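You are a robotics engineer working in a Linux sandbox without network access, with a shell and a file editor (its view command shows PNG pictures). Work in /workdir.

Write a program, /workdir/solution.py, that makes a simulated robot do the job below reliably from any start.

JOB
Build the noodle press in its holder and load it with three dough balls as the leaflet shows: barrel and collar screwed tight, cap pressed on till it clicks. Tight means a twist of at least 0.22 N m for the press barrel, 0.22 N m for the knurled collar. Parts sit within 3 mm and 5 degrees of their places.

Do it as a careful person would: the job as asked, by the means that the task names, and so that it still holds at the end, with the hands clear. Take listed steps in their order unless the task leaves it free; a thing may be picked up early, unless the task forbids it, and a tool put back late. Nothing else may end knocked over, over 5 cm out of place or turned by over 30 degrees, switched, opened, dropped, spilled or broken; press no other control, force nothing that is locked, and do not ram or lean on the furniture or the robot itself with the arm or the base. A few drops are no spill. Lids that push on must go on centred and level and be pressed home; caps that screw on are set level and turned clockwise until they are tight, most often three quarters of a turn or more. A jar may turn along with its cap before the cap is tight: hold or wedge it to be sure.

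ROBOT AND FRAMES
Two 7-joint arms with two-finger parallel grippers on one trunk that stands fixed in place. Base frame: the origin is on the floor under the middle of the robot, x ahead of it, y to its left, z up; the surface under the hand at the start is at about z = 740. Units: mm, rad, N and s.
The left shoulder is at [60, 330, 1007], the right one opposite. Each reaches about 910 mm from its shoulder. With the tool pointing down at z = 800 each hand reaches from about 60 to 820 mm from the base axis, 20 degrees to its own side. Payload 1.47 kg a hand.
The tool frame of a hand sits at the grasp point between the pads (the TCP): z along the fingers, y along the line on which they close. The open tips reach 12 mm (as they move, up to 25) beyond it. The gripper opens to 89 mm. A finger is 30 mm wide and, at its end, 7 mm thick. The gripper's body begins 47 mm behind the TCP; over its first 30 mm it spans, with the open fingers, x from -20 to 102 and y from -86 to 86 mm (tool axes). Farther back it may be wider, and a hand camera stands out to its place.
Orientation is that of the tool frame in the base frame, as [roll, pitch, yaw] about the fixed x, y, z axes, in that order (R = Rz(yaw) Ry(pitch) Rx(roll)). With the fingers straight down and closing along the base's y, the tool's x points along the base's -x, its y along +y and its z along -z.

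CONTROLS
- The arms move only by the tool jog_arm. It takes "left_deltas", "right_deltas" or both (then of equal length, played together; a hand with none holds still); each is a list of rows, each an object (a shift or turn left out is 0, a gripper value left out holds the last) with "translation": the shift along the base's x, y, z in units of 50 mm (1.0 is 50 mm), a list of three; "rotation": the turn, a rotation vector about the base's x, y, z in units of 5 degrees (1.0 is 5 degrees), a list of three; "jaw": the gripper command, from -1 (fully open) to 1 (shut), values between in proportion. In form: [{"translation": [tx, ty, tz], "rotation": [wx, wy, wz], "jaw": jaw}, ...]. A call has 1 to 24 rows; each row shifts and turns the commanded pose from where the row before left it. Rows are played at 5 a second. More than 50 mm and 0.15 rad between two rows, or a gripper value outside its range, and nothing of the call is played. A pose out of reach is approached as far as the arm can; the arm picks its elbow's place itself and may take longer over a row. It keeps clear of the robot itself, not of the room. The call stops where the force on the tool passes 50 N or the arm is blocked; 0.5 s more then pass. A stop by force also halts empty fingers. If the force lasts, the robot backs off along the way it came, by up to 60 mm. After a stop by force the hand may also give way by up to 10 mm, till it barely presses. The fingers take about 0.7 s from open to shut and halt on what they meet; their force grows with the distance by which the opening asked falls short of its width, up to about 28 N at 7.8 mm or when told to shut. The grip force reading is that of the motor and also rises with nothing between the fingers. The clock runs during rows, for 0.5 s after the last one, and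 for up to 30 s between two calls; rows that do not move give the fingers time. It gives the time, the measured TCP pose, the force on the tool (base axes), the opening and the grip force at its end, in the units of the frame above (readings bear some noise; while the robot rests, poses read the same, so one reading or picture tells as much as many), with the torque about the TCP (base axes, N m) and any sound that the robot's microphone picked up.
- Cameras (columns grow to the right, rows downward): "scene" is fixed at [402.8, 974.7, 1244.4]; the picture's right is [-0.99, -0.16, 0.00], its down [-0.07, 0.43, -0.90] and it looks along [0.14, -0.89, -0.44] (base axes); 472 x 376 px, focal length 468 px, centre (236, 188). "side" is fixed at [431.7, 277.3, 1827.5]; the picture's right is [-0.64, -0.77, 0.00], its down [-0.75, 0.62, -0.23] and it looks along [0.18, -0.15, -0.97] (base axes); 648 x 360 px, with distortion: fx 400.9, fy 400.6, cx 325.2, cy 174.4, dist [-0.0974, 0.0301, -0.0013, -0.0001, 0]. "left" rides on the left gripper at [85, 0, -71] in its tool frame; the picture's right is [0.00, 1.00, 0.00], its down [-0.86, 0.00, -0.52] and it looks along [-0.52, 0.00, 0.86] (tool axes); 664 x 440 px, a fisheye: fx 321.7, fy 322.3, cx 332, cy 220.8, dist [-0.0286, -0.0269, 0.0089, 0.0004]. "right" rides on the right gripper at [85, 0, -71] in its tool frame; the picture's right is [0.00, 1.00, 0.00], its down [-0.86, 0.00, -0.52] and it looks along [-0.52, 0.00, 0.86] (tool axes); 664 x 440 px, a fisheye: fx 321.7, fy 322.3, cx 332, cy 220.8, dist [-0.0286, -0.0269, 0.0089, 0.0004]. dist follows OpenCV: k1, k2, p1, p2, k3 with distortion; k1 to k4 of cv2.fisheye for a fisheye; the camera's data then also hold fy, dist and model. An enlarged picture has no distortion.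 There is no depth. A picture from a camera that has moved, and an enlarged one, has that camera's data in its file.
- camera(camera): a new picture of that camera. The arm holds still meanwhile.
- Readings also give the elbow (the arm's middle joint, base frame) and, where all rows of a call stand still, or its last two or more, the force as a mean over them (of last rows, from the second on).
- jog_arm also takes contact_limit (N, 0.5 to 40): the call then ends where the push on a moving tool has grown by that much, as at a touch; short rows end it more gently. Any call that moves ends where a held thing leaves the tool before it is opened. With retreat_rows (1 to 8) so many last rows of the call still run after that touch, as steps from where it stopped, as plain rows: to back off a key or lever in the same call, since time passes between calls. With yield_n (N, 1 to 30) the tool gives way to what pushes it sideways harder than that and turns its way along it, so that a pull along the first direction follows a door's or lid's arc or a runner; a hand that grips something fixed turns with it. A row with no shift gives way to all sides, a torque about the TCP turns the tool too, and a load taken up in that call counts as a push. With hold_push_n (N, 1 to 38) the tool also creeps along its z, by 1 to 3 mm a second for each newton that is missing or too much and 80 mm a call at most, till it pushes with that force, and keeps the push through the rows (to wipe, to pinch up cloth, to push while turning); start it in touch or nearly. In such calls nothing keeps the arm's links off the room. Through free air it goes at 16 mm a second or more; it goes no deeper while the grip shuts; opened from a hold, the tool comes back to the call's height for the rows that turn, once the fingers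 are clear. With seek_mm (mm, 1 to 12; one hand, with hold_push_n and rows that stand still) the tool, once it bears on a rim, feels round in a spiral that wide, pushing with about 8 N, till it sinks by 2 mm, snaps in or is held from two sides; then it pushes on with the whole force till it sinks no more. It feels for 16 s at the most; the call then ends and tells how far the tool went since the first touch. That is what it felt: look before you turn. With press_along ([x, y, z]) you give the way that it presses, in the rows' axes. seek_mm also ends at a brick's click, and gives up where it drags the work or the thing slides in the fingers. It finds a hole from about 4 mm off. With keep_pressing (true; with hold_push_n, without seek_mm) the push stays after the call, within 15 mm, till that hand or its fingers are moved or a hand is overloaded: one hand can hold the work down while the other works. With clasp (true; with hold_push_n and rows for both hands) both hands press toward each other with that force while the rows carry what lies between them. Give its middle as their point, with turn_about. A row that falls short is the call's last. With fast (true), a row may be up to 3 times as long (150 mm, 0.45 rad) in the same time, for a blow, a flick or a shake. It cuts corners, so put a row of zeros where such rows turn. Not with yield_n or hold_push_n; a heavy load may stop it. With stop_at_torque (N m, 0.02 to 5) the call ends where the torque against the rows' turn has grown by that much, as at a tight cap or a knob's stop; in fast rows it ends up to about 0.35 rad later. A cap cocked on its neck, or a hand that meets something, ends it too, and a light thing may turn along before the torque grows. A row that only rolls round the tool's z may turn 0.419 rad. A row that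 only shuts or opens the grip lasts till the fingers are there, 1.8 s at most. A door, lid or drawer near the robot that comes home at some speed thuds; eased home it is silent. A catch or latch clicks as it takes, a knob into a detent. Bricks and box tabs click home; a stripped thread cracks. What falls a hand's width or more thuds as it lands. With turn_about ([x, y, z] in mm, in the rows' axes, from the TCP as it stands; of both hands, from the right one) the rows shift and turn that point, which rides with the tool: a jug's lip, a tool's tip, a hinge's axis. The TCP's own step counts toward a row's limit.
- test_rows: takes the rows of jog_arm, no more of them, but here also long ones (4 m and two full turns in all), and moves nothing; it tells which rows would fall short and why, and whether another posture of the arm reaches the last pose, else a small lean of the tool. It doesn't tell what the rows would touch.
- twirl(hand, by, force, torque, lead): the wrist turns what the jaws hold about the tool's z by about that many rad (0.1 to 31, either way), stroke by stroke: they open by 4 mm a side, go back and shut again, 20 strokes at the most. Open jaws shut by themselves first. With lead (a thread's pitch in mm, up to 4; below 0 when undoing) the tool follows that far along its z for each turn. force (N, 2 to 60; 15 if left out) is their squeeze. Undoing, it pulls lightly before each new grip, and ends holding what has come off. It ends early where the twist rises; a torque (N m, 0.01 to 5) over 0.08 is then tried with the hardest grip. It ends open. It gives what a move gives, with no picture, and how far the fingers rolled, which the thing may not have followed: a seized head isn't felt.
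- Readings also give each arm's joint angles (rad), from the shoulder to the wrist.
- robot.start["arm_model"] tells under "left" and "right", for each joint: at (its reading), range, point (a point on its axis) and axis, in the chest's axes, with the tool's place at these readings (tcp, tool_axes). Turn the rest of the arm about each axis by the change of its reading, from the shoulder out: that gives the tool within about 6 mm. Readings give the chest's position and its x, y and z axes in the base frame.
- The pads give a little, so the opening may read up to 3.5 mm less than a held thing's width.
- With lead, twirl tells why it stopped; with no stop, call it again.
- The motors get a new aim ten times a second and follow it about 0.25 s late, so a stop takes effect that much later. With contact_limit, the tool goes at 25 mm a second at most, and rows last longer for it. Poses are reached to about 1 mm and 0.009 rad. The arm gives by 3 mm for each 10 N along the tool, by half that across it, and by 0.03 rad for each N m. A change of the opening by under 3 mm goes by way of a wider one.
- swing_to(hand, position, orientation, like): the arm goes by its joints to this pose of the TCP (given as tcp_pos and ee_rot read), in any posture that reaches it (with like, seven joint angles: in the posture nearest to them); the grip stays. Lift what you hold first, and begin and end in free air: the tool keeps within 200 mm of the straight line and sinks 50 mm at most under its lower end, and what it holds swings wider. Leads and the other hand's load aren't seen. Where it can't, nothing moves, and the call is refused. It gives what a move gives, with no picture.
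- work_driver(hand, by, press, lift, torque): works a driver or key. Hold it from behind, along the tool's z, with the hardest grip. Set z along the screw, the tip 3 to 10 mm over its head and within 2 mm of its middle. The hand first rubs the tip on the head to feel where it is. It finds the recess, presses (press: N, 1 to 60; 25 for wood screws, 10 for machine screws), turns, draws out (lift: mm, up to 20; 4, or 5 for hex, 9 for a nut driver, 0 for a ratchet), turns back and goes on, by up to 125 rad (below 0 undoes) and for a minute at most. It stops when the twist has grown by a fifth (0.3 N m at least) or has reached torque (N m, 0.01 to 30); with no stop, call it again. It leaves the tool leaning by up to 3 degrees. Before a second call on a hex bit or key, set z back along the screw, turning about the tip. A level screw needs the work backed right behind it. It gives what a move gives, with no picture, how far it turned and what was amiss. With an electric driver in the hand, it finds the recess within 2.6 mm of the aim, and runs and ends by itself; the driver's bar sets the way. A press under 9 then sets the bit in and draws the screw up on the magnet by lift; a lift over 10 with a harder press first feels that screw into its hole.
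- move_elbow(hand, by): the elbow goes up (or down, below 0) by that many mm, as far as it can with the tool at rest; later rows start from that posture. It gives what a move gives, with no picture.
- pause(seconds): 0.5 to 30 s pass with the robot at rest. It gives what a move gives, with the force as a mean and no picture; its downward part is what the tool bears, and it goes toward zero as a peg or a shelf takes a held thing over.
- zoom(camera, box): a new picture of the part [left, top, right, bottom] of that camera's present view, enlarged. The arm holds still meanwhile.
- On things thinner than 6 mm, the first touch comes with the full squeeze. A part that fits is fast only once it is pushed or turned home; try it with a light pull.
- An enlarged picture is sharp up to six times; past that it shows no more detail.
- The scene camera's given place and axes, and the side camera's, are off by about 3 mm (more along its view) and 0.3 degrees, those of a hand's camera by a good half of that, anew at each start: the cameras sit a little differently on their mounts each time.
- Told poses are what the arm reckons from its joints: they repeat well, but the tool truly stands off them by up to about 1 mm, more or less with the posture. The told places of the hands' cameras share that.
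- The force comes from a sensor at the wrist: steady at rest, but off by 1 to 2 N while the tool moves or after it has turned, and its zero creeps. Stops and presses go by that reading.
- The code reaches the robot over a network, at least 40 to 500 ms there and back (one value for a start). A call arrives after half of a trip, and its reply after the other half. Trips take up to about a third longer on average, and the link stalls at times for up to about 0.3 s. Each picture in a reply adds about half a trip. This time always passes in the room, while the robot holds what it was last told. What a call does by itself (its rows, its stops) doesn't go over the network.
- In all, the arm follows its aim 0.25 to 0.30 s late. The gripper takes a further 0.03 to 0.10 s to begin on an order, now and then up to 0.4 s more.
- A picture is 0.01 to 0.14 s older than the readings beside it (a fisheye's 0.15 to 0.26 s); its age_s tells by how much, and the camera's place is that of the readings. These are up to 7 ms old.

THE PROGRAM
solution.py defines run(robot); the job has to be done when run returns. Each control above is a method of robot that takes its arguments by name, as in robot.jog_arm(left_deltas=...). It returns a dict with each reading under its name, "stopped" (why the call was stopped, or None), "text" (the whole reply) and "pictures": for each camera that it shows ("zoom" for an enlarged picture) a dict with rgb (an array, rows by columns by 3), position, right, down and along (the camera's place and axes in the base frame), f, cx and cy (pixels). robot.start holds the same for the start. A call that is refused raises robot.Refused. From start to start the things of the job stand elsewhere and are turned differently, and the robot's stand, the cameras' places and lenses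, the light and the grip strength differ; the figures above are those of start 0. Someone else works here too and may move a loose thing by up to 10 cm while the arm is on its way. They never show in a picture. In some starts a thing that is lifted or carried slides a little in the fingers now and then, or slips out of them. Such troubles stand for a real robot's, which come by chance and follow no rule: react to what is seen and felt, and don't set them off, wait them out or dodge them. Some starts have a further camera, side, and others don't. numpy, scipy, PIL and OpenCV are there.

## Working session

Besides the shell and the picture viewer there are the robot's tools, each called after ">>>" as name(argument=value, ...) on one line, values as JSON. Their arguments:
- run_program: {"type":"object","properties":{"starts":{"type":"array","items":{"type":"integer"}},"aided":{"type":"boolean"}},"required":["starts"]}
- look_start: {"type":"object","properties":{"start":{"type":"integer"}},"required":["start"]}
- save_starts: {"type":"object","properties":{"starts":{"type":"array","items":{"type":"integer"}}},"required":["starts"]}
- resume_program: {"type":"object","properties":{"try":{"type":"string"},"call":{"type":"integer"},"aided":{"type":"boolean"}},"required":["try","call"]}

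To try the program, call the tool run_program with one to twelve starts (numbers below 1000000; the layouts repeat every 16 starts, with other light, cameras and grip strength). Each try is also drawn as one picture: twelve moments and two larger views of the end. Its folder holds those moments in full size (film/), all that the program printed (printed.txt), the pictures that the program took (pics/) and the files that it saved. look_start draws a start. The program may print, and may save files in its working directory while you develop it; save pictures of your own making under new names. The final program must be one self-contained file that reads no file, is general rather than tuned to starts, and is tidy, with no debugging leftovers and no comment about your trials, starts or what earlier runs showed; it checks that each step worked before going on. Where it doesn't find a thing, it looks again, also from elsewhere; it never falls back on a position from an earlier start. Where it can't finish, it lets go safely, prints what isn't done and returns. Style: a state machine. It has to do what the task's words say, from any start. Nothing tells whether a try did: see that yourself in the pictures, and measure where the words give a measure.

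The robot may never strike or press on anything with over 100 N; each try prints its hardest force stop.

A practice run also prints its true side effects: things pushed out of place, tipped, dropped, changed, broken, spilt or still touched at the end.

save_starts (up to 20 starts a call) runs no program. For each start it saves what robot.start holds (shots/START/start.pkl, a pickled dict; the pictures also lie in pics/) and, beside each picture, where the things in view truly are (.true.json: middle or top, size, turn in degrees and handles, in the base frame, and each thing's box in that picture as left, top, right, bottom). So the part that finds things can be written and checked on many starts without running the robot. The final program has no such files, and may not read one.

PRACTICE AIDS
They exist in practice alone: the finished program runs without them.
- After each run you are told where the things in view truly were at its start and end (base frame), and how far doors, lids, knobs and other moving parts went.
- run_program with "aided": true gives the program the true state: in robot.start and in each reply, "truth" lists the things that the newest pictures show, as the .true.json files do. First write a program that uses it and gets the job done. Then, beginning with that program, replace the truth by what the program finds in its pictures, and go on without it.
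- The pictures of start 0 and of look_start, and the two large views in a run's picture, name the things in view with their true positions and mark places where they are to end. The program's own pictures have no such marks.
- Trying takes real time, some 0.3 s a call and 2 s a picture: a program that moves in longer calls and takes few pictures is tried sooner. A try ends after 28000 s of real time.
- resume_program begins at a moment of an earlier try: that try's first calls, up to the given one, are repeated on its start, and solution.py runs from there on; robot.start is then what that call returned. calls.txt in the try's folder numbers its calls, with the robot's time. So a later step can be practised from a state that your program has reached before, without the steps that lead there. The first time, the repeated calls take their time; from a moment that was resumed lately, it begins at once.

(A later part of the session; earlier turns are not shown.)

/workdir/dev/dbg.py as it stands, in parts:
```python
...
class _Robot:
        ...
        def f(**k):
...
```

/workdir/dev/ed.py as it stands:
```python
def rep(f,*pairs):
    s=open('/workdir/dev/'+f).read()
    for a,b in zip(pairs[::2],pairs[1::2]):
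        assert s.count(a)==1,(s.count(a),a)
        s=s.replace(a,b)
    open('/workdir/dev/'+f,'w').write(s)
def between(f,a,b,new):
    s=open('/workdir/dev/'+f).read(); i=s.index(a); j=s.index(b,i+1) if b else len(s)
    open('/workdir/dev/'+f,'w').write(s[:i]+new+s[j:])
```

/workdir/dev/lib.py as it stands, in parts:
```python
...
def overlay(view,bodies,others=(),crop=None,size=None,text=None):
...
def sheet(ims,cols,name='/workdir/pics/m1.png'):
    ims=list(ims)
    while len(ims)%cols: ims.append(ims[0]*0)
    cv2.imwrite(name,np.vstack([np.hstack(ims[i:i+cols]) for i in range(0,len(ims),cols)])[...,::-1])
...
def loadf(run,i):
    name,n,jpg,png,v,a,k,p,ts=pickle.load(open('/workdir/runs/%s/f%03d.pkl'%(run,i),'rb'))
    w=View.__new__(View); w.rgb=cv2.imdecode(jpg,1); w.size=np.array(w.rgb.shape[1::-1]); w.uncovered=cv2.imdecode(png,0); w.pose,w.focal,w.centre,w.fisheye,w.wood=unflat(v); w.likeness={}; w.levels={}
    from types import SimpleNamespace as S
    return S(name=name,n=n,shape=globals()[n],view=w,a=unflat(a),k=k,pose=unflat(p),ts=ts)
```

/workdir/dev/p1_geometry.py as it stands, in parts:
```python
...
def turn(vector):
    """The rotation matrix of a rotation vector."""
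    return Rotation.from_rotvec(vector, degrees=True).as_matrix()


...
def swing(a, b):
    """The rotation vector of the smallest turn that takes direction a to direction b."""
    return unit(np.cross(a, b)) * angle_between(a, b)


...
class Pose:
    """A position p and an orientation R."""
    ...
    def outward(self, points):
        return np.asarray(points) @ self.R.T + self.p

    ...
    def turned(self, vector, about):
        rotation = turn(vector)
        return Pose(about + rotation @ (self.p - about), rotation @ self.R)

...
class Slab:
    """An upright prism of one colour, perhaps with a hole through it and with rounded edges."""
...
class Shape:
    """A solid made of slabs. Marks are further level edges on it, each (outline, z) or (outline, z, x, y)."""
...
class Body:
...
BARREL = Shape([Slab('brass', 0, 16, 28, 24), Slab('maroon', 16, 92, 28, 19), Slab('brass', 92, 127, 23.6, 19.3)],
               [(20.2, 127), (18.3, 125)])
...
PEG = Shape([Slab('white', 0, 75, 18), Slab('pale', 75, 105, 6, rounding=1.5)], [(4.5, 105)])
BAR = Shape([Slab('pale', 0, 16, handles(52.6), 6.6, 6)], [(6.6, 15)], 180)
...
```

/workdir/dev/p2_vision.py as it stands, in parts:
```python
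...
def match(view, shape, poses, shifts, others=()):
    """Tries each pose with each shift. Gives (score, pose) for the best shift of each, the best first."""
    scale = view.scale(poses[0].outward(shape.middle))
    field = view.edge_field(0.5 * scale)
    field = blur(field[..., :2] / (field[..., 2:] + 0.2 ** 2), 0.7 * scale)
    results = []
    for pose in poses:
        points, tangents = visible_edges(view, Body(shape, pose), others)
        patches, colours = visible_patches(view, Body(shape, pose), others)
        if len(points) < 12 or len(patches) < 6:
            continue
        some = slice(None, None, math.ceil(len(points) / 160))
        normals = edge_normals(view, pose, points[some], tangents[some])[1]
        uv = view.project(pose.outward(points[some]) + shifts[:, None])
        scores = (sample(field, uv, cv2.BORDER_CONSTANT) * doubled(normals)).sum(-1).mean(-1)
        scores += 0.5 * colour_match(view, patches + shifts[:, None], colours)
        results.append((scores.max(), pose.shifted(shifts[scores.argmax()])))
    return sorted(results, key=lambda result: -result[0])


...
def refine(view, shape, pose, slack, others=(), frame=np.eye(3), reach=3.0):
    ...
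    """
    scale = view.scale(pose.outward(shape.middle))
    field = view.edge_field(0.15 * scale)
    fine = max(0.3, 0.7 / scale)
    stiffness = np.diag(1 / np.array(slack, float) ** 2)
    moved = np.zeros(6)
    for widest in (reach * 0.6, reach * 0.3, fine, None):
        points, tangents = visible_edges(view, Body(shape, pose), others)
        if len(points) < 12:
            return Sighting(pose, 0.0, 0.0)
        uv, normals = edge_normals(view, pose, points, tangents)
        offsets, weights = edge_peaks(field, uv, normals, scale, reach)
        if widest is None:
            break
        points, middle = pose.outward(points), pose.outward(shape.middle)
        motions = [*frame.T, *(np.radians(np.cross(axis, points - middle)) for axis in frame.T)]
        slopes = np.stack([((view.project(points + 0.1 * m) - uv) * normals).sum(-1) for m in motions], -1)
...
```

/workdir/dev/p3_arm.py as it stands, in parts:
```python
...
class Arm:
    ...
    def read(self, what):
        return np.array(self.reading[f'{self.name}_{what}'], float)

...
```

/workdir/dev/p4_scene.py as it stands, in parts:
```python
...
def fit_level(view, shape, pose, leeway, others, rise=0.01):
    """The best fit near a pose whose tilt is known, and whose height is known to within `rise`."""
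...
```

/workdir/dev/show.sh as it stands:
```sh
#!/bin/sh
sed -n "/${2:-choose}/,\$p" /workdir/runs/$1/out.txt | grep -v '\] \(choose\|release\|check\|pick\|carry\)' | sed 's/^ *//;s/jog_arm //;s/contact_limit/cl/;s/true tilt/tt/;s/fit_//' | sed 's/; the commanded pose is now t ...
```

```bash
cd /workdir/dev && ./show.sh 022_start5 "approach peg" 200 | head -90
```

```text
[304 t=792 cpu=75] approach peg
#83 loose PEG [525.1 -28.0 792.5] tilt 0.0 yaw -0.0 e 0.85 c 0.83 err [0.1 0.0 0.5] tt 0 yaw 146.0
plan right cost 1.9 grasp 1.6 lean 30 twist 60 open 52 
#84 refine PEG [618.3 -70.8 977.7] tilt 0.3 yaw -45.5 e 0.78 c 0.77 err [ 0.3 -1.8 -0.3] tt 0 yaw 100.0
#85 freely PEG [618.3 -70.8 977.7] tilt 0.4 yaw -45.5 e 0.80 c 0.77 err [ 0.3 -1.8 -0.3] tt 0 yaw 100.0
#86 level BARREL [594.1 -29.5 842.5] tilt 0.0 yaw 89.8 e 0.77 c 0.90 err [-0.9  0.5  0.5] tt 0 yaw -168.0
load [31.5 -0.4 65.5] w 35.6 twist 97
[318 t=822 cpu=78] insert peg
324 {'cl': 4} [592.4, -25.0, 948.3] F [1.1, -0.8, 1.0] w 35.6 touch
#87 freely PEG [592.8 -30.1 928.7] tilt 2.2 yaw -0.1 e 0.81 c 0.92 err [-1.2  0.9 -0.3] tt 2 yaw 99.0
[328 t=843 cpu=79] accept peg
[328 t=843 cpu=79] approach bar
#88 loose BAR [ 737.7 -184.4  748.0] tilt 0.0 yaw 92.9 e 0.60 c 0.90 err [-0.3  0.6  0.0] tt 0 yaw -87.0
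plan right cost 5.3 grasp 0.0 lean 0 twist 99 open 60 
#89 refine BAR [ 532.7  -27.7 1010.3] tilt 0.2 yaw 90.3 e 0.77 c 0.86 err [-0.3  1.3  1.3] tt 0 yaw -90.0
#90 freely BAR [ 532.7  -27.7 1010.4] tilt 0.3 yaw 90.3 e 0.76 c 0.86 err [-0.3  1.3  1.4] tt 0 yaw -90.0
#91 freely PEG [593.4 -30.8 928.0] tilt 2.3 yaw -0.1 e 0.81 c 0.94 err [-0.6  0.2 -1.0] tt 2 yaw 99.0
load [ 1.0 -0.4 23.8] w 52.1 twist 122
[342 t=869 cpu=82] insert bar
345 {'cl': 4} [591.6, -33.9, 974.4] F [0.4, 0.2, 0.7] w 52.1 touch
#92 freely BAR [590.9 -31.4 961.0] tilt 2.9 yaw 89.9 e 0.81 c 0.80 err [-1.1  0.6  2.0] tt 3 yaw -90.0
[349 t=886 cpu=83] accept bar
[349 t=886 cpu=83] approach cap
#93 loose CAP [ 588.1 -351.4  750.5] tilt 0.0 yaw -0.0 e 0.96 c 1.00 err [-0.9  1.6  0.5] tt 0 yaw 114.0
plan right cost 0.6 grasp 0.0 lean 0 twist 73 open 42 
#94 refine CAP [ 563.2  -80.6 1011.3] tilt 2.2 yaw -45.2 e 0.95 c 0.62 err [0.2 1.4 0.3] tt 2 yaw 68.0
#95 freely CAP [ 563.3  -80.3 1011.5] tilt 2.4 yaw -45.2 e 0.96 c 0.65 err [0.3 1.7 0.5] tt 2 yaw 68.0
#96 freely PEG [591.0 -34.9 934.7] tilt 6.3 yaw -0.3 e 0.61 c 0.90 err [-2.0 -3.9  5.7] tt 3 yaw 98.0
load [ 0.9 -0.8 27.8] w 25.5 twist 146
[363 t=913 cpu=86] insert cap
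[369 t=927 cpu=86] press cap
370 {'hold_push_n': 12} [592.1, -30.2, 995.1] F [1.3, 2.5, 10.2] w 25.5
371 {'hold_push_n': 15} [591.7, -30.0, 993.8] F [0.5, 3.7, 14.4] w 25.5 heard: snap
#97 freely CAP [589.9 -30.0 977.5] tilt 4.2 yaw 90.1 e 0.95 c 0.96 err [-0.1  0.0  0.5] tt 4 yaw 71.0
TROUBLE it is not seen in its place
[375 t=937 cpu=86] recover cap
[375 t=937 cpu=86] search cap
#98 loose CAP [589.6 -29.8 977.1] tilt 5.8 yaw -45.5 e 0.95 c 0.96 err [-0.4  0.2  0.1] tt 4 yaw 71.0
[376 t=937 cpu=87] approach cap
#99 loose CAP [589.5 -30.4 976.9] tilt 4.3 yaw -45.4 e 0.99 c 1.00 err [-0.5 -0.4 -0.1] tt 4 yaw 71.0
plan right cost 1.0 grasp 0.0 lean 0 twist 120 open 42 
#100 refine CAP [ 576.8  -78.7 1018.4] tilt 6.4 yaw -59.9 e 0.95 c 0.70 err [-0.2  1.3  0.4] tt 8 yaw 56.0
#101 freely CAP [ 577.0  -78.1 1018.7] tilt 11.6 yaw -59.6 e 0.91 c 0.74 err [-0.0  1.9  0.7] tt 8 yaw 56.0
#102 freely PEG [588.3 -27.5 934.6] tilt 1.0 yaw -0.0 e 0.04 c 0.91 err [ 12.3  59.5 -34.4] tt 8 yaw 85.0
TROUBLE the peg is not seen where it should be
load [ 0.3 -0.8 27.8] w 25.5 twist 133
[390 t=958 cpu=89] recover cap
#103 refine CAP [ 577.3  -79.6 1017.4] tilt 6.5 yaw -59.9 e 0.96 c 0.76 err [-0.7  1.4  0.4] tt 8 yaw 56.0
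#104 freely CAP [ 577.5  -79.0 1017.7] tilt 11.6 yaw -59.6 e 0.96 c 0.81 err [-0.5  2.0  0.7] tt 8 yaw 56.0
#105 freely PEG [589.5 -27.6 935.0] tilt 1.8 yaw 0.0 e 0.03 c 0.92 err [ 13.5  60.4 -33.0] tt 8 yaw 85.0
TROUBLE the peg is not seen where it should be
load [ 0.3 -0.7 27.8] w 25.5 twist 133
[394 t=962 cpu=90] recover cap
[395 t=965 cpu=90] set_aside cap
396 {} [455.3, -119.3, 858.0] F [-0.3, -0.1, 1.6] w 25.5 stops so far: 1, the hardest at 58 N stopped in row 13 (right hand): the force on the tool passed its limit at 58 N (the readings are from afte
TROUBLE the right arm stopped on its way: stopped in row 13 (right hand): the force on the tool passed its limit at 58 N (the readings are from after the stop)
[396 t=970 cpu=91] recover cap
397 {'cl': 12} [455.3, -119.3, 858.0] F [-0.3, -0.6, 0.5] w 25.5 stops so far: 1, the hardest at 58 N
[397 t=971 cpu=91] set_aside cap
398 {} [457.8, -120.0, 857.7] F [-0.4, 0.0, -2.5] w 25.5 heard: pop stops so far: 2, the hardest at 79 N stopped in row 3 (right hand): the force on the tool passed its limit at 79 N (the readings are
TROUBLE the right arm stopped on its way: stopped in row 3 (right hand): the force on the tool passed its limit at 79 N (the readings are from after the stop)
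[398 t=972 cpu=91] recover cap
399 {'cl': 12} [460.0, -119.6, 858.7] F [-0.3, -0.5, 4.1] w 25.5 stops so far: 2, the hardest at 79 N
[399 t=973 cpu=91] set_aside cap
400 {} [462.1, -118.1, 859.0] F [0.5, 0.2, 3.6] w 25.5 stops so far: 3, the hardest at 79 N stopped in row 3 (right hand): the force on the tool passed its limit at 68 N (the readings are from after t
TROUBLE the right arm stopped on its way: stopped in row 3 (right hand): the force on the tool passed its limit at 68 N (the readings are from after the stop)
[400 t=975 cpu=92] recover cap
401 {'cl': 12} [462.6, -118.6, 859.0] F [-1.0, -0.6, 4.7] w 25.5 stops so far: 3, the hardest at 79 N
[401 t=976 cpu=92] set_aside cap
402 {} [463.7, -118.2, 859.1] F [-1.1, -0.4, 6.1] w 25.5 stops so far: 4, the hardest at 79 N stopped in row 3 (right hand): the force on the tool passed its limit at 67 N (the readings are from after
TROUBLE the right arm stopped on its way: stopped in row 3 (right hand): the force on the tool passed its limit at 67 N (the readings are from after the stop)
[402 t=977 cpu=92] recover cap
403 {'cl': 12} [463.9, -118.1, 859.2] F [-1.4, -0.5, 5.4] w 25.5 stops so far: 4, the hardest at 79 N
[403 t=978 cpu=92] set_aside cap
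404 {} [464.8, -116.7, 858.7] F [-1.6, -0.7, 5.5] w 25.5 stops so far: 5, the hardest at 79 N stopped in row 3 (right hand): the force on the tool passed its limit at 72 N (the readings are from after
TROUBLE the right arm stopped on its way: stopped in row 3 (right hand): the force on the tool passed its limit at 72 N (the readings are from after the stop)
[404 t=980 cpu=92] recover cap
405 {'cl': 12} [465.3, -116.9, 858.9] F [-1.7, -0.3, 6.6] w 25.5 stops so far: 5, the hardest at 79 N
[405 t=981 cpu=92] set_aside cap
406 {} [463.3, -118.3, 857.4] F [-2.3, -0.8, 8.2] w 25.5 stops so far: 6, the hardest at 79 N stopped in row 3 (right hand): the force on the tool passed its limit at 73 N (the readings are from after
TROUBLE the right arm stopped on its way: stopped in row 3 (right hand): the force on the tool passed its limit at 73 N (the readings are from after the stop)
[406 t=983 cpu=92] recover cap
407 {'cl': 12} [465.2, -117.1, 858.4] F [-1.3, -0.2, 5.2] w 25.5 stops so far: 6, the hardest at 79 N
[407 t=984 cpu=92] set_aside cap
408 {} [465.0, -115.9, 858.4] F [-1.0, 0.8, 6.6] w 25.5 stops so far: 7, the hardest at 79 N stopped in row 3 (right hand): the force on the tool passed its limit at 70 N (the readings are from after 
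TROUBLE the right arm stopped on its way: stopped in row 3 (right hand): the force on the tool passed its limit at 70 N (the readings are from after the stop)
[408 t=985 cpu=93] give_up cap
[408 t=985 cpu=93] recover cap
409 {'cl': 12} [465.3, -116.0, 858.4] F [-1.7, -0.7, 6.7] w 25.5 stops so far: 7, the hardest at 79 N
[409 t=986 cpu=93] set_aside cap
```

```bash
cd /workdir/dev && ./show.sh 022_start5 "approach seal" 200 | head -60; ls ../runs/022_start5 | grep -v '^f' | tr '\n' ' '
```

```text
[106 t=199 cpu=37] approach seal
#35 loose SEAL [631.5 269.7 750.6] tilt 14.7 yaw 0.8 e 0.93 c 1.00 err [-0.5 -0.3  1.6] tt 14 yaw 75.0
plan left cost 4.4 grasp 0.6 lean 15 twist 232 open 73 
#36 refine SEAL [634.4   7.4 812.3] tilt 1.6 yaw -179.9 e 0.89 c 1.00 err [0.4 0.4 1.3] tt 2 yaw -106.0
#37 freely SEAL [634.4   7.4 812.3] tilt 2.3 yaw -179.9 e 0.90 c 1.00 err [0.4 0.4 1.3] tt 2 yaw -106.0
#38 level RING [596.2 -29.3 771.5] tilt 0.0 yaw 89.8 e 0.73 c 0.76 err [0.2 0.7 0.5] tt 0 yaw -150.0
load [-8.7  0.3 23.8] w 56.3 twist 69
[121 t=233 cpu=42] insert seal
124 {'cl': 4} [595.1, -31.3, 799.3] F [0.0, -0.3, 0.3] w 56.3 touch
#39 freely SEAL [596.3 -29.0 777.0] tilt 1.5 yaw 89.9 e 0.91 c 0.87 err [0.3 0.0 1.0] tt 0 yaw -105.0
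[128 t=247 cpu=42] accept seal
[128 t=247 cpu=42] approach barrel
#40 loose BARREL [576.0 121.7 803.5] tilt 0.0 yaw 0.0 e 0.83 c 0.74 err [-0.0  0.7  0.5] tt 0 yaw -129.0
plan left cost 0.3 grasp 0.0 lean 0 twist 157 open 72 
#41 refine BARREL [581.3  25.3 873.2] tilt 0.2 yaw -30.0 e 0.88 c 0.88 err [0.3 0.3 1.2] tt 0 yaw -159.0
#42 freely BARREL [581.3  25.2 873.2] tilt 0.2 yaw -30.0 e 0.88 c 0.88 err [0.3 0.2 1.2] tt 0 yaw -159.0
#43 level RING [595.9 -29.7 771.5] tilt 0.0 yaw 89.8 e 0.77 c 0.88 err [-0.1  0.3  0.5] tt 0 yaw -150.0
load [-1.0  0.1 89.6] w 55.7 twist 135
[142 t=271 cpu=44] insert barrel
148 {'cl': 4} [595.5, -29.8, 877.6] F [-0.4, 0.2, -2.6] w 55.7 touch
[148 t=283 cpu=44] screw barrel
149 {'hold_push_n': 8} [596.0, -30.4, 877.6] F [-3.5, 2.7, 7.2] w 55.7
150 twirl {'by': 6.283185307179586, 'force': 25, 'torque': 0.35, 'lead': 3.0} [595.6, -29.9, 875.0] F [-0.3, -0.2, 0.1] w 70.8 fingers rolled: 6.283 strokes: 4
151 twirl {'by': 6.283185307179586, 'force': 25, 'torque': 0.35, 'lead': 3.0} [595.0, -29.4, 873.0] F [-0.6, -0.5, 0.0] w 69.7 fingers rolled: 6.283 strokes: 4
152 twirl {'by': 6.283185307179586, 'force': 25, 'torque': 0.35, 'lead': 3.0} [595.5, -29.6, 870.7] F [-0.1, 0.1, 0.1] w 69.7 fingers rolled: 6.283 strokes: 4
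153 twirl {'by': 6.283185307179586, 'force': 25, 'torque': 0.35, 'lead': 3.0} [595.4, -30.0, 870.8] F [-0.2, -0.7, 0.1] w 70.3 fingers rolled: 0.192 strokes: 2 stopped: the twist at the wrist rose to 
#44 freely BARREL [595.5 -29.1 844.0] tilt 0.2 yaw 89.8 e 0.90 c 0.79 err [0.5 0.9 2.0] tt 0 yaw -167.0
[157 t=388 cpu=44] accept barrel
[157 t=388 cpu=46] approach dough ball 3
#45 loose BALL [ 590.9 -173.0  753.8] tilt 0.0 yaw -0.0 e 0.96 c 0.83 err [-1.1 -0.0 -0.2] tt 0 yaw -79.0
plan right cost 3.1 grasp 0.0 lean 0 twist 166 open 44 aside
[169 t=418 cpu=48] set_aside dough ball 3
172 {'cl': 3} [649.4, -240.1, 769.3] F [0.3, -0.3, 0.6] w 27.7 touch
#46 loose BALL [ 649.2 -239.0  753.9] tilt 0.0 yaw 15.0 e 0.95 c 0.57 err [-0.8 -0.0 -0.1] tt 0 yaw -65.0
[176 t=430 cpu=53] approach yoke
#47 loose YOKE [735.5 205.3 749.0] tilt 0.0 yaw 87.5 e 0.69 c 0.94 err [0.5 1.3 0.0] tt 0 yaw -93.0
plan left cost 2.9 grasp 0.0 lean 0 twist 98 open 88 
#48 refine YOKE [525.2 -30.6 937.7] tilt 0.6 yaw 90.0 e 0.79 c 0.69 err [0.2 0.4 1.7] tt 0 yaw -90.0
#49 freely YOKE [525.2 -30.6 937.7] tilt 0.8 yaw 89.9 e 0.80 c 0.69 err [0.2 0.4 1.7] tt 0 yaw -90.0
#50 level BARREL [596.5 -28.9 842.5] tilt 0.0 yaw 89.8 e 0.80 c 0.79 err [1.5 1.1 0.5] tt 0 yaw -167.0
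load [ 0.9 -0.3 19.4] w 72.0 twist 128
[188 t=463 cpu=57] insert yoke
191 {'cl': 4} [595.9, -28.3, 922.7] F [-0.3, 0.0, -1.6] w 72.0 touch
#51 refine YOKE [596.0 -29.0 915.0] tilt 0.1 yaw 92.4 e 0.70 c 0.70 err [-0.0  0.0  2.0] tt 0 yaw -88.0
#52 freely YOKE [596.0 -28.9 915.0] tilt 0.2 yaw 92.4 e 0.71 c 0.70 err [-0.0  0.1  2.0] tt 0 yaw -88.0
193 {'hold_push_n': 6, 'seek_mm': 3} [593.8, -27.6, 889.6] F [1.4, -1.9, 4.2] w 72.0 the left: [-2.1, 0.6, -0.1]
194 {'cl': 4} [594.1, -27.4, 889.5] F [1.7, -2.2, 1.0] w 72.0 touch
#53 freely YOKE [595.0 -28.8 881.6] tilt 0.5 yaw 92.3 e 0.84 c 0.80 err [-0.0  0.2  1.6] tt 0 yaw -88.0
[198 t=499 cpu=58] accept yoke
[198 t=499 cpu=58] approach collar
#54 loose COLLAR [619.3 248.1 747.0] tilt 0.0 yaw 0.2 e 0.06 c 0.00 err [193.3 275.1  -0.0] tt 0 yaw 38.0
plan left cost 2.3 grasp 0.0 lean 0 twist 232 open 74 
[201 t=508 cpu=59] search collar
#55 loose COLLAR [426.4 -27.6 747.0] tilt 0.0 yaw 0.0 e 0.96 c 0.55 err [ 0.4 -0.6  0.0] tt 0 yaw 38.0
[206 t=518 cpu=61] approach collar
#56 loose COLLAR [425.9 -26.6 747.0] tilt 0.0 yaw 0.0 e 0.91 c 1.00 err [-0.1  0.4  0.0] tt 0 yaw 38.0
plan right cost 1.5 grasp 0.0 lean 0 twist 175 open 74 
#57 refine COLLAR [556.6 -67.5 933.4] tilt 0.1 yaw -0.1 e 0.93 c 0.99 err [-0.4  0.5  0.4] tt 0 yaw 37.0
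#58 freely COLLAR [556.6 -67.5 933.4] tilt 0.1 yaw -0.1 e 0.93 c 0.99 err [-0.4  0.5  0.4] tt 0 yaw 37.0
#59 level BARREL [594.6 -29.1 842.5] tilt 0.0 yaw 89.8 e 0.80 c 0.72 err [-0.4 -0.1  0.5] tt 0 yaw -166.0
calls.txt out.txt pics printed.txt s106.pkl s128.pkl s157.pkl s176.pkl s198.pkl s206.pkl s233.pkl s255.pkl s279.pkl s304.pkl s328.pkl s349.pkl s375.pkl s376.pkl s390.pkl s394.pkl s396.pkl s398.pkl s400.pkl s402.pkl s404.pkl s406.pkl s408.pkl s63.pkl s87.pkl solution.py 
```

```bash
cd /workdir/dev && grep -H "freely PEG\|level PEG" ../runs/0{18,19,20,21,22}_*/out.txt | sed 's/..\/runs\///;s/out.txt: *//' | cut -c1-150
```

```text
019_start2/#79 fit_freely PEG [606.7 159.8 978.2] tilt 0.5 yaw 74.7 e 0.86 c 0.38 err [-0.3  1.8  0.2] true tilt 0 yaw 51.0
019_start2/#81 fit_freely PEG [646.2 121.9 927.7] tilt 2.8 yaw 90.0 e 0.81 c 0.78 err [-0.8  0.9 -1.3] true tilt 3 yaw 51.0
019_start2/#85 fit_freely PEG [646.8 119.6 929.1] tilt 2.9 yaw -0.0 e 0.77 c 0.85 err [-0.2 -1.4  0.1] true tilt 3 yaw 51.0
019_start2/#90 fit_freely PEG [645.7 122.4 929.0] tilt 4.5 yaw -0.2 e 0.75 c 1.00 err [-1.3  1.4  1.0] true tilt 3 yaw 51.0
019_start3/#75 fit_freely PEG [ 567.2 -176.7  979.0] tilt 0.3 yaw 29.6 e 0.80 c 0.71 err [-0.8 -1.7 -0.0] true tilt 0 yaw 101.0
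019_start3/#77 fit_freely PEG [ 592.3 -131.3  929.2] tilt 4.1 yaw 89.8 e 0.82 c 0.81 err [-0.7 -0.3  0.2] true tilt 4 yaw 102.0
019_start3/#81 fit_freely PEG [ 592.0 -131.5  928.1] tilt 4.0 yaw -0.1 e 0.79 c 0.78 err [-1.0 -0.5 -0.9] true tilt 4 yaw 102.0
019_start3/#86 fit_freely PEG [ 593.9 -128.5  930.0] tilt 5.8 yaw -0.2 e 0.84 c 0.70 err [0.9 2.5 2.0] true tilt 4 yaw 103.0
019_start9/#84 fit_freely PEG [657.1 159.7 977.8] tilt 0.1 yaw -29.7 e 0.84 c 0.49 err [ 0.1  1.7 -0.2] true tilt 0 yaw -161.0
021_start0/#95 fit_freely PEG [645.9 173.5 978.7] tilt 0.5 yaw 90.0 e 0.83 c 0.70 err [-0.1  0.5  0.7] true tilt 0 yaw 152.0
021_start0/#97 fit_freely PEG [644.6 118.5 928.5] tilt 2.9 yaw -0.0 e 0.79 c 0.83 err [ 0.6  0.5 -0.5] true tilt 3 yaw 151.0
021_start0/#103 fit_freely PEG [645.9 116.9 925.8] tilt 2.9 yaw -0.1 e 0.80 c 0.22 err [ 1.9 -1.1 -3.2] true tilt 3 yaw 151.0
021_start0/#106 fit_freely PEG [645.4 117.3 926.9] tilt 2.9 yaw 0.0 e 0.85 c 0.27 err [ 1.4 -0.7 -2.1] true tilt 3 yaw 162.0
021_start0/#111 fit_freely PEG [645.3 117.2 929.8] tilt 2.9 yaw -0.1 e 0.74 c 0.79 err [ 0.3 -0.8  0.8] true tilt 3 yaw 162.0
021_start4/#101 fit_freely PEG [615.9 118.0 978.1] tilt 0.6 yaw 89.7 e 0.80 c 0.42 err [-1.1  0.0  0.1] true tilt 0 yaw -93.0
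021_start4/#103 fit_freely PEG [645.7  71.8 927.8] tilt 3.1 yaw 0.0 e 0.80 c 0.85 err [-0.3 -0.2 -1.2] true tilt 3 yaw -92.0
021_start4/#109 fit_freely PEG [646.5  71.7 928.1] tilt 3.4 yaw -0.0 e 0.81 c 0.93 err [ 0.5 -0.3 -0.9] true tilt 3 yaw -92.0
021_start4/#114 fit_freely PEG [647.6  70.7 930.8] tilt 3.3 yaw -0.1 e 0.95 c 0.67 err [ 0.6 -1.3  1.8] true tilt 4 yaw -91.0
022_start5/#85 fit_freely PEG [618.3 -70.8 977.7] tilt 0.4 yaw -45.5 e 0.80 c 0.77 err [ 0.3 -1.8 -0.3] true tilt 0 yaw 100.0
022_start5/#87 fit_freely PEG [592.8 -30.1 928.7] tilt 2.2 yaw -0.1 e 0.81 c 0.92 err [-1.2  0.9 -0.3] true tilt 2 yaw 99.0
022_start5/#91 fit_freely PEG [593.4 -30.8 928.0] tilt 2.3 yaw -0.1 e 0.81 c 0.94 err [-0.6  0.2 -1.0] true tilt 2 yaw 99.0
022_start5/#96 fit_freely PEG [591.0 -34.9 934.7] tilt 6.3 yaw -0.3 e 0.61 c 0.90 err [-2.0 -3.9  5.7] true tilt 3 yaw 98.0
022_start5/#102 fit_freely PEG [588.3 -27.5 934.6] tilt 1.0 yaw -0.0 e 0.04 c 0.91 err [ 12.3  59.5 -34.4] true tilt 8 yaw 85.0
022_start5/#105 fit_freely PEG [589.5 -27.6 935.0] tilt 1.8 yaw 0.0 e 0.03 c 0.92 err [ 13.5  60.4 -33.0] true tilt 8 yaw 85.0
022_start6/#121 fit_freely PEG [607.9  80.9 976.4] tilt 0.3 yaw -15.0 e 0.75 c 0.58 err [-0.1 -1.1  0.4] true tilt 1 yaw 53.0
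022_start6/#123 fit_freely PEG [642.2 119.5 928.4] tilt 2.6 yaw -0.1 e 0.81 c 0.79 err [-0.8 -0.5 -0.6] true tilt 3 yaw 53.0
022_start6/#129 fit_freely PEG [643.3 119.1 928.3] tilt 3.0 yaw -0.0 e 0.82 c 0.76 err [ 0.3 -0.9 -0.7] true tilt 3 yaw 53.0
022_start6/#134 fit_freely PEG [643.4 119.4 928.6] tilt 3.3 yaw -0.0 e 0.79 c 0.84 err [ 0.4 -0.6  0.6] true tilt 3 yaw 53.0
022_start7/#92 fit_freely PEG [567.4  71.6 978.1] tilt 0.7 yaw 0.1 e 0.80 c 0.79 err [-0.6 -1.4  0.1] true tilt 0 yaw 120.0
022_start7/#95 fit_freely PEG [594.6 119.3 955.3] tilt 0.8 yaw 0.2 e 0.81 c 0.79 err [-0.4 -0.7  0.3] true tilt 1 yaw 120.0
022_start7/#96 fit_freely PEG [594.9 120.4 928.1] tilt 0.7 yaw 0.0 e 0.87 c 0.90 err [-1.1 -0.6 -0.9] true tilt 1 yaw 120.0
022_start7/#100 fit_freely PEG [596.2 120.1 928.2] tilt 0.8 yaw -0.0 e 0.79 c 0.94 err [ 0.2 -0.9 -0.8] true tilt 1 yaw 120.0
022_start7/#105 fit_freely PEG [595.9 120.2 929.0] tilt 1.4 yaw -0.0 e 0.75 c 0.97 err [-0.1 -0.8 -0.0] true tilt 2 yaw 121.0grep: ../runs/018_*/out.txt: No such file or directory
```

```bash
cd /workdir/dev && cat > t20.py <<'E'
from lib import *
PIN = Shape([Slab('pale', 91, 105, 6, rounding=1.5)], [(4.5, 105), (6.6, 90.5)])
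def fit_peg(view, shape, barrel, others):
    upright, pivot = Pose(barrel.outward(97*Z)), barrel.outward(112*Z)
    pose=upright
    for leeway in (8,2):
        s=fit_level(view,shape,pose,leeway,others,rise=0.3)
        pose=upright.turned(swing(Z,s.pose.outward(90*Z if shape is PIN else 70*Z)-pivot),pivot)
    return s
ims=[]
for shape,cases in ((PIN,[('019_start2',90),('019_start3',86),('021_start0',111),('021_start4',114),('022_start5',96),('022_start6',134),('022_start7',105)]),(PEG,[('019_start2',90),('019_start3',86),('021_start0',111),('021_start4',114),('022_start5',96),('022_start6',134),('022_start7',105)]),(PEG,[('019_start3',81),('021_start0',103),('021_start0',106),('021_start4',109),('022_start5',91),('022_start6',129),('022_start7',100)])):
  for run,i in cases:
    try: f=loadf(run,i)
    except Exception as e: print(run,i,e); continue
    others=f.a[2]; barrel=[o for o in others if o.shape is BARREL][0].pose
    if shape is PIN: others=[o for o in others if o.shape is not BAR]
    t=time.time(); s=fit_peg(f.view,shape,barrel,others)
    tr=f.ts[0]
    print(run,i,'new',s.pose.outward(105*Z),'tilt %.1f e %.2f'%(s.pose.tilt,s.edges),'old',f.pose.outward(105*Z),'mid err',s.pose.outward(52.5*Z)-tr['centre'],tr['tilt'],tr.get('foot_top_z'),'%.2f'%(time.time()-t))
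    ims.append(overlay(f.view,[Body(shape,s.pose)],others,crop=1.8,size=200,text=f'{run} {i}'))
sheet(ims,7 if len(ims)>18 else 5)
E
python3 t20.py
```

```text
019_start2 90 new [649.52 123.75 980.86] tilt 3.7 e 0.70 old [649.58 123.76 981.38] mid err [-0.3   0.94  0.47] 3 [875.0, 982.0] 0.34
019_start3 86 new [ 589.86 -132.27  980.88] tilt 3.7 e 0.73 old [ 589.98 -132.06  982.28] mid err [ 0.12 -0.26  0.49] 4 [875.0, 982.0] 0.28
021_start0 111 new [644.57 114.03 980.82] tilt 3.7 e 0.00 old [644.74 114.59 982.27] mid err [-0.2  -0.56 -0.57] 3 [875.0, 982.0] 0.22
021_start4 114 new [645.04  69.56 981.01] tilt 0.0 e 0.00 old [648.79  73.47 983.16] mid err [-1.96 -2.44 -0.49] 4 [875.0, 982.0] 0.14
022_start5 96 new [594.12 -29.51 981.01] tilt 0.0 e 0.00 old [591.48 -29.19 986.85] mid err [ 1.12  1.49 -0.49] 3 [875.0, 982.0] 0.14
022_start6 134 new [640.42 119.09 980.91] tilt 3.1 e 0.75 old [640.33 119.12 981.05] mid err [ 0.28 -0.83  0.49] 3 [875.0, 982.0] 0.30
022_start7 105 new [594.34 119.67 981.  ] tilt 0.0 e 0.00 old [596.44 121.33 981.44] mid err [-1.66 -1.33 -0.5 ] 2 [875.0, 982.0] 0.14
019_start2 90 new [649.44 123.98 980.58] tilt 5.6 e 0.68 old [649.58 123.76 981.38] mid err [-1.43 -0.38  0.33] 3 [875.0, 982.0] 0.37
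019_start3 86 new [ 589.6  -132.61  980.57] tilt 5.8 e 0.72 old [ 589.98 -132.06  982.28] mid err [1.5  0.36 0.34] 4 [875.0, 982.0] 0.36
021_start0 111 new [644.33 114.9  980.67] tilt 5.1 e 0.71 old [644.74 114.59 982.27] mid err [-0.31  1.53 -0.62] 3 [875.0, 982.0] 0.37
021_start4 114 new [645.04  69.56 981.01] tilt 0.0 e 0.00 old [648.79  73.47 983.16] mid err [-1.96 -2.44 -0.49] 4 [875.0, 982.0] 0.15
022_start5 96 new [590.66 -31.1  980.84] tilt 3.5 e 0.44 old [591.48 -29.19 986.85] mid err [ 0.64  1.2  -0.56] 3 [875.0, 982.0] 0.37
022_start6 134 new [640.24 119.16 980.77] tilt 4.2 e 0.78 old [640.33 119.12 981.05] mid err [ 1.1  -0.83  0.41] 3 [875.0, 982.0] 0.34
022_start7 105 new [596.43 121.5  980.91] tilt 2.7 e 0.71 old [596.44 121.33 981.44] mid err [-1.44 -1.05 -0.54] 2 [875.0, 982.0] 0.35
019_start3 81 new [ 588.48 -132.74  980.68] tilt 4.7 e 0.74 old [ 588.65 -132.85  980.52] mid err [-0.48 -0.26 -0.64] 4 [875.0, 982.0] 0.33
021_start0 103 new [643.95 113.3  980.76] tilt 4.2 e 0.00 old [644.93 114.38 978.21] mid err [ 0.54 -0.86 -0.6 ] 3 [875.0, 983.0] 0.24
021_start0 106 new [644.36 114.28 980.74] tilt 4.1 e 0.71 old [644.82 114.73 979.35] mid err [ 0.69 -0.01 -0.63] 3 [875.0, 982.0] 0.32
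021_start4 109 new [647.94  74.67 980.67] tilt 4.5 e 0.77 old [647.8   74.54 980.51] mid err [-0.1  -0.89 -0.67] 3 [875.0, 982.0] 0.34
022_start5 91 new [591.73 -32.12 980.86] tilt 2.5 e 0.80 old [591.96 -32.33 980.46] mid err [-0.72  0.53 -0.59] 2 [875.0, 982.0] 0.34
022_start6 129 new [640.36 119.13 980.8 ] tilt 3.8 e 0.81 old [640.59 119.14 980.76] mid err [ 0.84 -0.99 -0.59] 3 [875.0, 982.0] 0.31
022_start7 100 new [597.07 120.92 980.96] tilt 2.1 e 0.53 old [596.42 120.74 980.72] mid err [-0.73 -0.88 -0.5 ] 1 [876.0, 982.0] 0.34
```

View /workdir/pics/m1.png

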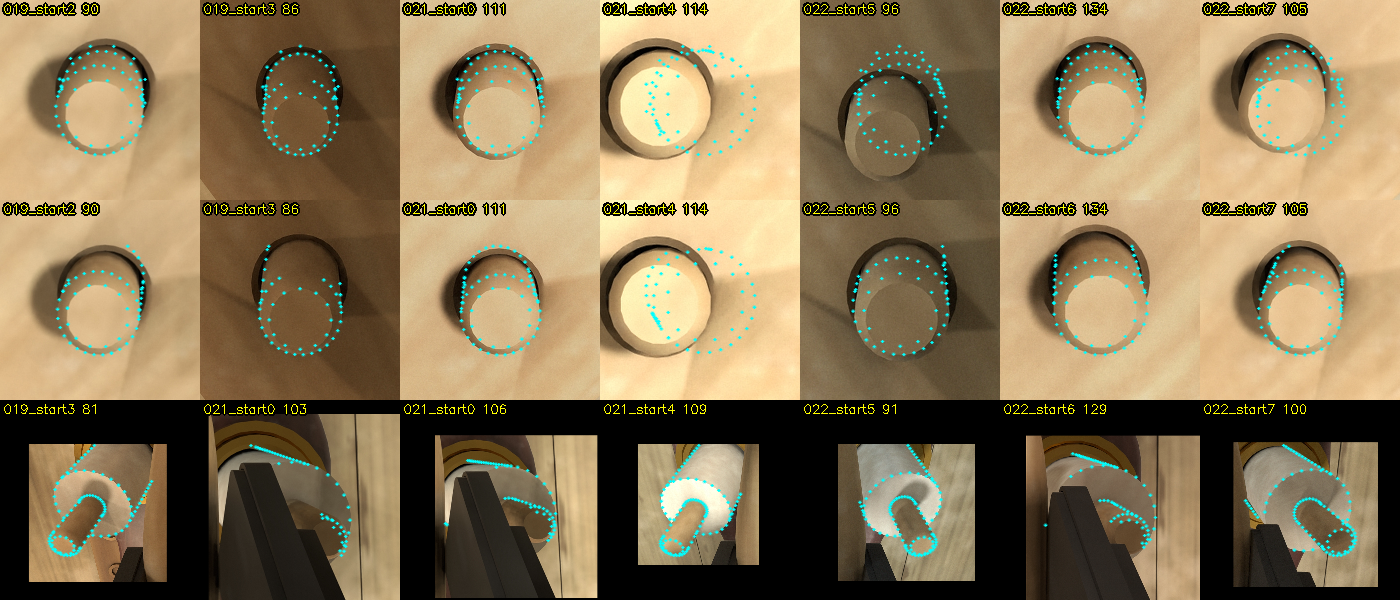

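```bash
cd /workdir/dev && python3 - <<'E'
from ed import *
rep('p2_vision.py',"if len(points) < 12 or len(patches) < 6:","if len(points) < 12:")
s=open('t20.py').read()
s=s.replace("PIN = Shape([Slab('pale', 91, 105, 6, rounding=1.5)], [(4.5, 105), (6.6, 90.5)])","PIN = Shape([Slab('pale', 90, 103.3, 6), Slab('pale', 104.9, 105, 4.5)], [(7.5, 91)])").replace("90*Z if shape is PIN else 70*Z","100*Z")
s=s.replace("(PEG,[('019_start2',90),('019_start3',86),('021_start0',111),('021_start4',114),('022_start5',96),('022_start6',134),('022_start7',105)]),","").replace("7 if len(ims)>18 else 5","7")
open('t20.py','w').write(s)
E
python3 t20.py
```

```text
019_start2 90 new [649.37 123.92 980.86] tilt 3.7 e 0.74 old [649.58 123.76 981.38] mid err [-0.14  0.63  0.47] 3 [875.0, 982.0] 0.66
019_start3 86 new [ 589.61 -132.75  980.82] tilt 3.9 e 0.80 old [ 589.98 -132.06  982.28] mid err [-0.06 -0.34  0.45] 4 [875.0, 982.0] 0.42
021_start0 111 new [644.41 115.01 980.94] tilt 3.2 e 0.82 old [644.74 114.59 982.27] mid err [-0.26 -0.05 -0.48] 3 [875.0, 982.0] 0.31
021_start4 114 new [652.15  77.6  980.59] tilt 5.5 e 0.20 old [648.79  73.47 983.16] mid err [ 1.66  1.96 -0.66] 4 [875.0, 982.0] 0.34
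022_start5 96 new [590.28 -32.17 980.88] tilt 3.0 e 0.78 old [591.48 -29.19 986.85] mid err [-0.44  0.39 -0.55] 3 [875.0, 982.0] 0.31
022_start6 134 new [643.23 116.14 980.93] tilt 2.3 e 0.31 old [640.33 119.12 981.05] mid err [ 1.05 -1.93  0.48] 3 [875.0, 982.0] 0.32
022_start7 105 new [596.32 121.53 980.98] tilt 1.8 e 0.75 old [596.44 121.33 981.44] mid err [-0.87 -0.58 -0.5 ] 2 [875.0, 982.0] 0.30
019_start3 81 new [ 589.11 -132.54  980.86] tilt 3.0 e 0.76 old [ 588.65 -132.85  980.52] mid err [-1.27 -0.58 -0.56] 4 [875.0, 982.0] 0.33
021_start0 103 new [644.3  114.48 980.91] tilt 2.8 e 0.80 old [644.93 114.38 978.21] mid err [ 0.68 -1.03 -0.53] 3 [875.0, 983.0] 0.31
021_start0 106 new [644.27 114.88 980.92] tilt 2.6 e 0.87 old [644.82 114.73 979.35] mid err [ 0.48 -0.72 -0.53] 3 [875.0, 982.0] 0.32
021_start4 109 new [647.63  74.1  980.89] tilt 2.9 e 0.79 old [647.8   74.54 980.51] mid err [ 0.31 -0.21 -0.54] 3 [875.0, 982.0] 0.34
022_start5 91 new [591.9  -31.77 980.99] tilt 1.6 e 0.73 old [591.96 -32.33 980.46] mid err [-1.1   0.31 -0.49] 2 [875.0, 982.0] 0.33
022_start6 129 new [640.68 119.18 980.93] tilt 2.5 e 0.78 old [640.59 119.14 980.76] mid err [-0.06 -0.9  -0.52] 3 [875.0, 982.0] 0.32
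022_start7 100 new [596.73 120.81 980.95] tilt 1.4 e 0.69 old [596.42 120.74 980.72] mid err [-0.44 -0.71 -0.53] 1 [876.0, 982.0] 0.34
```

View /workdir/pics/m1.png

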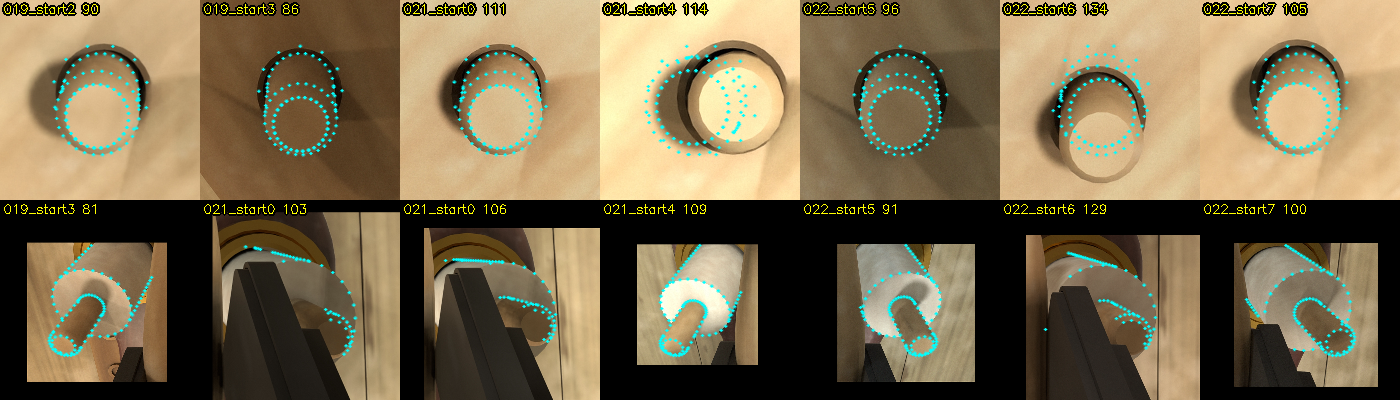

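```bash
cd /workdir/dev && python3 - <<'E'
s=open('t20.py').read()
i=s.index('def fit_peg'); j=s.index('ims=[]')
s=s[:i]+'''def fit_peg(view, shape, barrel, others):
    upright, pivot = Pose(barrel.outward(97*Z)), barrel.outward(112*Z)
    poses=[upright] + [upright.turned(turn(yaw * Z) @ X * 3, pivot) for yaw in range(0, 360, 45)]
    best=max((fit_level(view,shape,pose,2,others) for pose in poses),key=lambda s:s.edges)
    return replace(best,pose=upright.turned(swing(Z,best.pose.outward(100*Z)-pivot),pivot))
'''+s[j:]
s=s.replace("if shape is PIN: others","if shape is PIN and 0: others")
open('t20.py','w').write(s)
E
python3 t20.py; sed -i 's/for shape,cases in ((PIN/for shape,cases in ((PEG/' t20.py; python3 t20.py | head -7
```

```text
019_start2 90 new [649.39 123.92 980.84] tilt 3.5 e 0.73 old [649.58 123.76 981.38] mid err [0.01 0.74 0.44] 3 [875.0, 982.0] 1.46
019_start3 86 new [ 589.6 -132.7  980.8] tilt 3.9 e 0.79 old [ 589.98 -132.06  982.28] mid err [-0.16 -0.29  0.42] 4 [875.0, 982.0] 1.39
021_start0 111 new [644.47 114.98 980.87] tilt 3.1 e 0.82 old [644.74 114.59 982.27] mid err [-0.24 -0.16 -0.55] 3 [875.0, 982.0] 1.43
021_start4 114 new [648.68  73.55 980.84] tilt 3.4 e 0.91 old [648.79  73.47 983.16] mid err [-0.45 -0.77 -0.56] 4 [875.0, 982.0] 1.52
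022_start5 96 new [590.28 -32.17 980.88] tilt 3.0 e 0.77 old [591.48 -29.19 986.85] mid err [-0.48  0.38 -0.54] 3 [875.0, 982.0] 1.40
022_start6 134 new [640.29 119.22 980.9 ] tilt 2.7 e 0.84 old [640.33 119.12 981.05] mid err [-0.21 -0.79  0.46] 3 [875.0, 982.0] 1.46
022_start7 105 new [596.39 121.44 980.96] tilt 1.7 e 0.78 old [596.44 121.33 981.44] mid err [-0.81 -0.59 -0.52] 2 [875.0, 982.0] 1.50
019_start3 81 new [ 588.98 -132.15  980.78] tilt 4.1 e 0.70 old [ 588.65 -132.85  980.52] mid err [-0.41 -0.06 -0.59] 4 [875.0, 982.0] 1.50
021_start0 103 new [644.45 114.27 980.83] tilt 3.6 e 0.82 old [644.93 114.38 978.21] mid err [ 0.75 -0.45 -0.57] 3 [875.0, 983.0] 1.37
021_start0 106 new [644.33 114.65 980.85] tilt 3.4 e 0.87 old [644.82 114.73 979.35] mid err [ 0.7  -0.3  -0.56] 3 [875.0, 982.0] 1.35
021_start4 109 new [647.85  73.99 980.85] tilt 3.3 e 0.63 old [647.8   74.54 980.51] mid err [ 0.21 -0.59 -0.56] 3 [875.0, 982.0] 1.42
022_start5 91 new [591.35 -31.51 980.94] tilt 2.2 e 0.73 old [591.96 -32.33 980.46] mid err [-1.03  0.66 -0.52] 2 [875.0, 982.0] 1.41
022_start6 129 new [640.59 119.09 980.92] tilt 2.5 e 0.83 old [640.59 119.14 980.76] mid err [-0.08 -0.84 -0.53] 3 [875.0, 982.0] 1.35
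022_start7 100 new [596.32 120.57 980.97] tilt 1.4 e 0.68 old [596.42 120.74 980.72] mid err [-0.84 -0.96 -0.51] 1 [876.0, 982.0] 1.45
019_start2 90 new [649.42 123.83 980.84] tilt 3.5 e 0.70 old [649.58 123.76 981.38] mid err [0.03 0.7  0.44] 3 [875.0, 982.0] 1.56
019_start3 86 new [ 589.72 -132.46  980.82] tilt 3.7 e 0.72 old [ 589.98 -132.06  982.28] mid err [-0.11 -0.19  0.43] 4 [875.0, 982.0] 1.51
021_start0 111 new [644.46 114.93 980.87] tilt 3.2 e 0.71 old [644.74 114.59 982.27] mid err [-0.25 -0.18 -0.55] 3 [875.0, 982.0] 1.57
021_start4 114 new [648.84  73.43 980.84] tilt 3.5 e 0.95 old [648.79  73.47 983.16] mid err [-0.38 -0.82 -0.56] 4 [875.0, 982.0] 1.59
022_start5 96 new [590.36 -32.08 980.89] tilt 2.9 e 0.64 old [591.48 -29.19 986.85] mid err [-0.45  0.42 -0.54] 3 [875.0, 982.0] 1.54
022_start6 134 new [640.26 119.24 980.9 ] tilt 2.7 e 0.77 old [640.33 119.12 981.05] mid err [-0.22 -0.78  0.46] 3 [875.0, 982.0] 1.58
022_start7 105 new [596.45 121.34 980.96] tilt 1.7 e 0.72 old [596.44 121.33 981.44] mid err [-0.78 -0.63 -0.52] 2 [875.0, 982.0] 1.57
```

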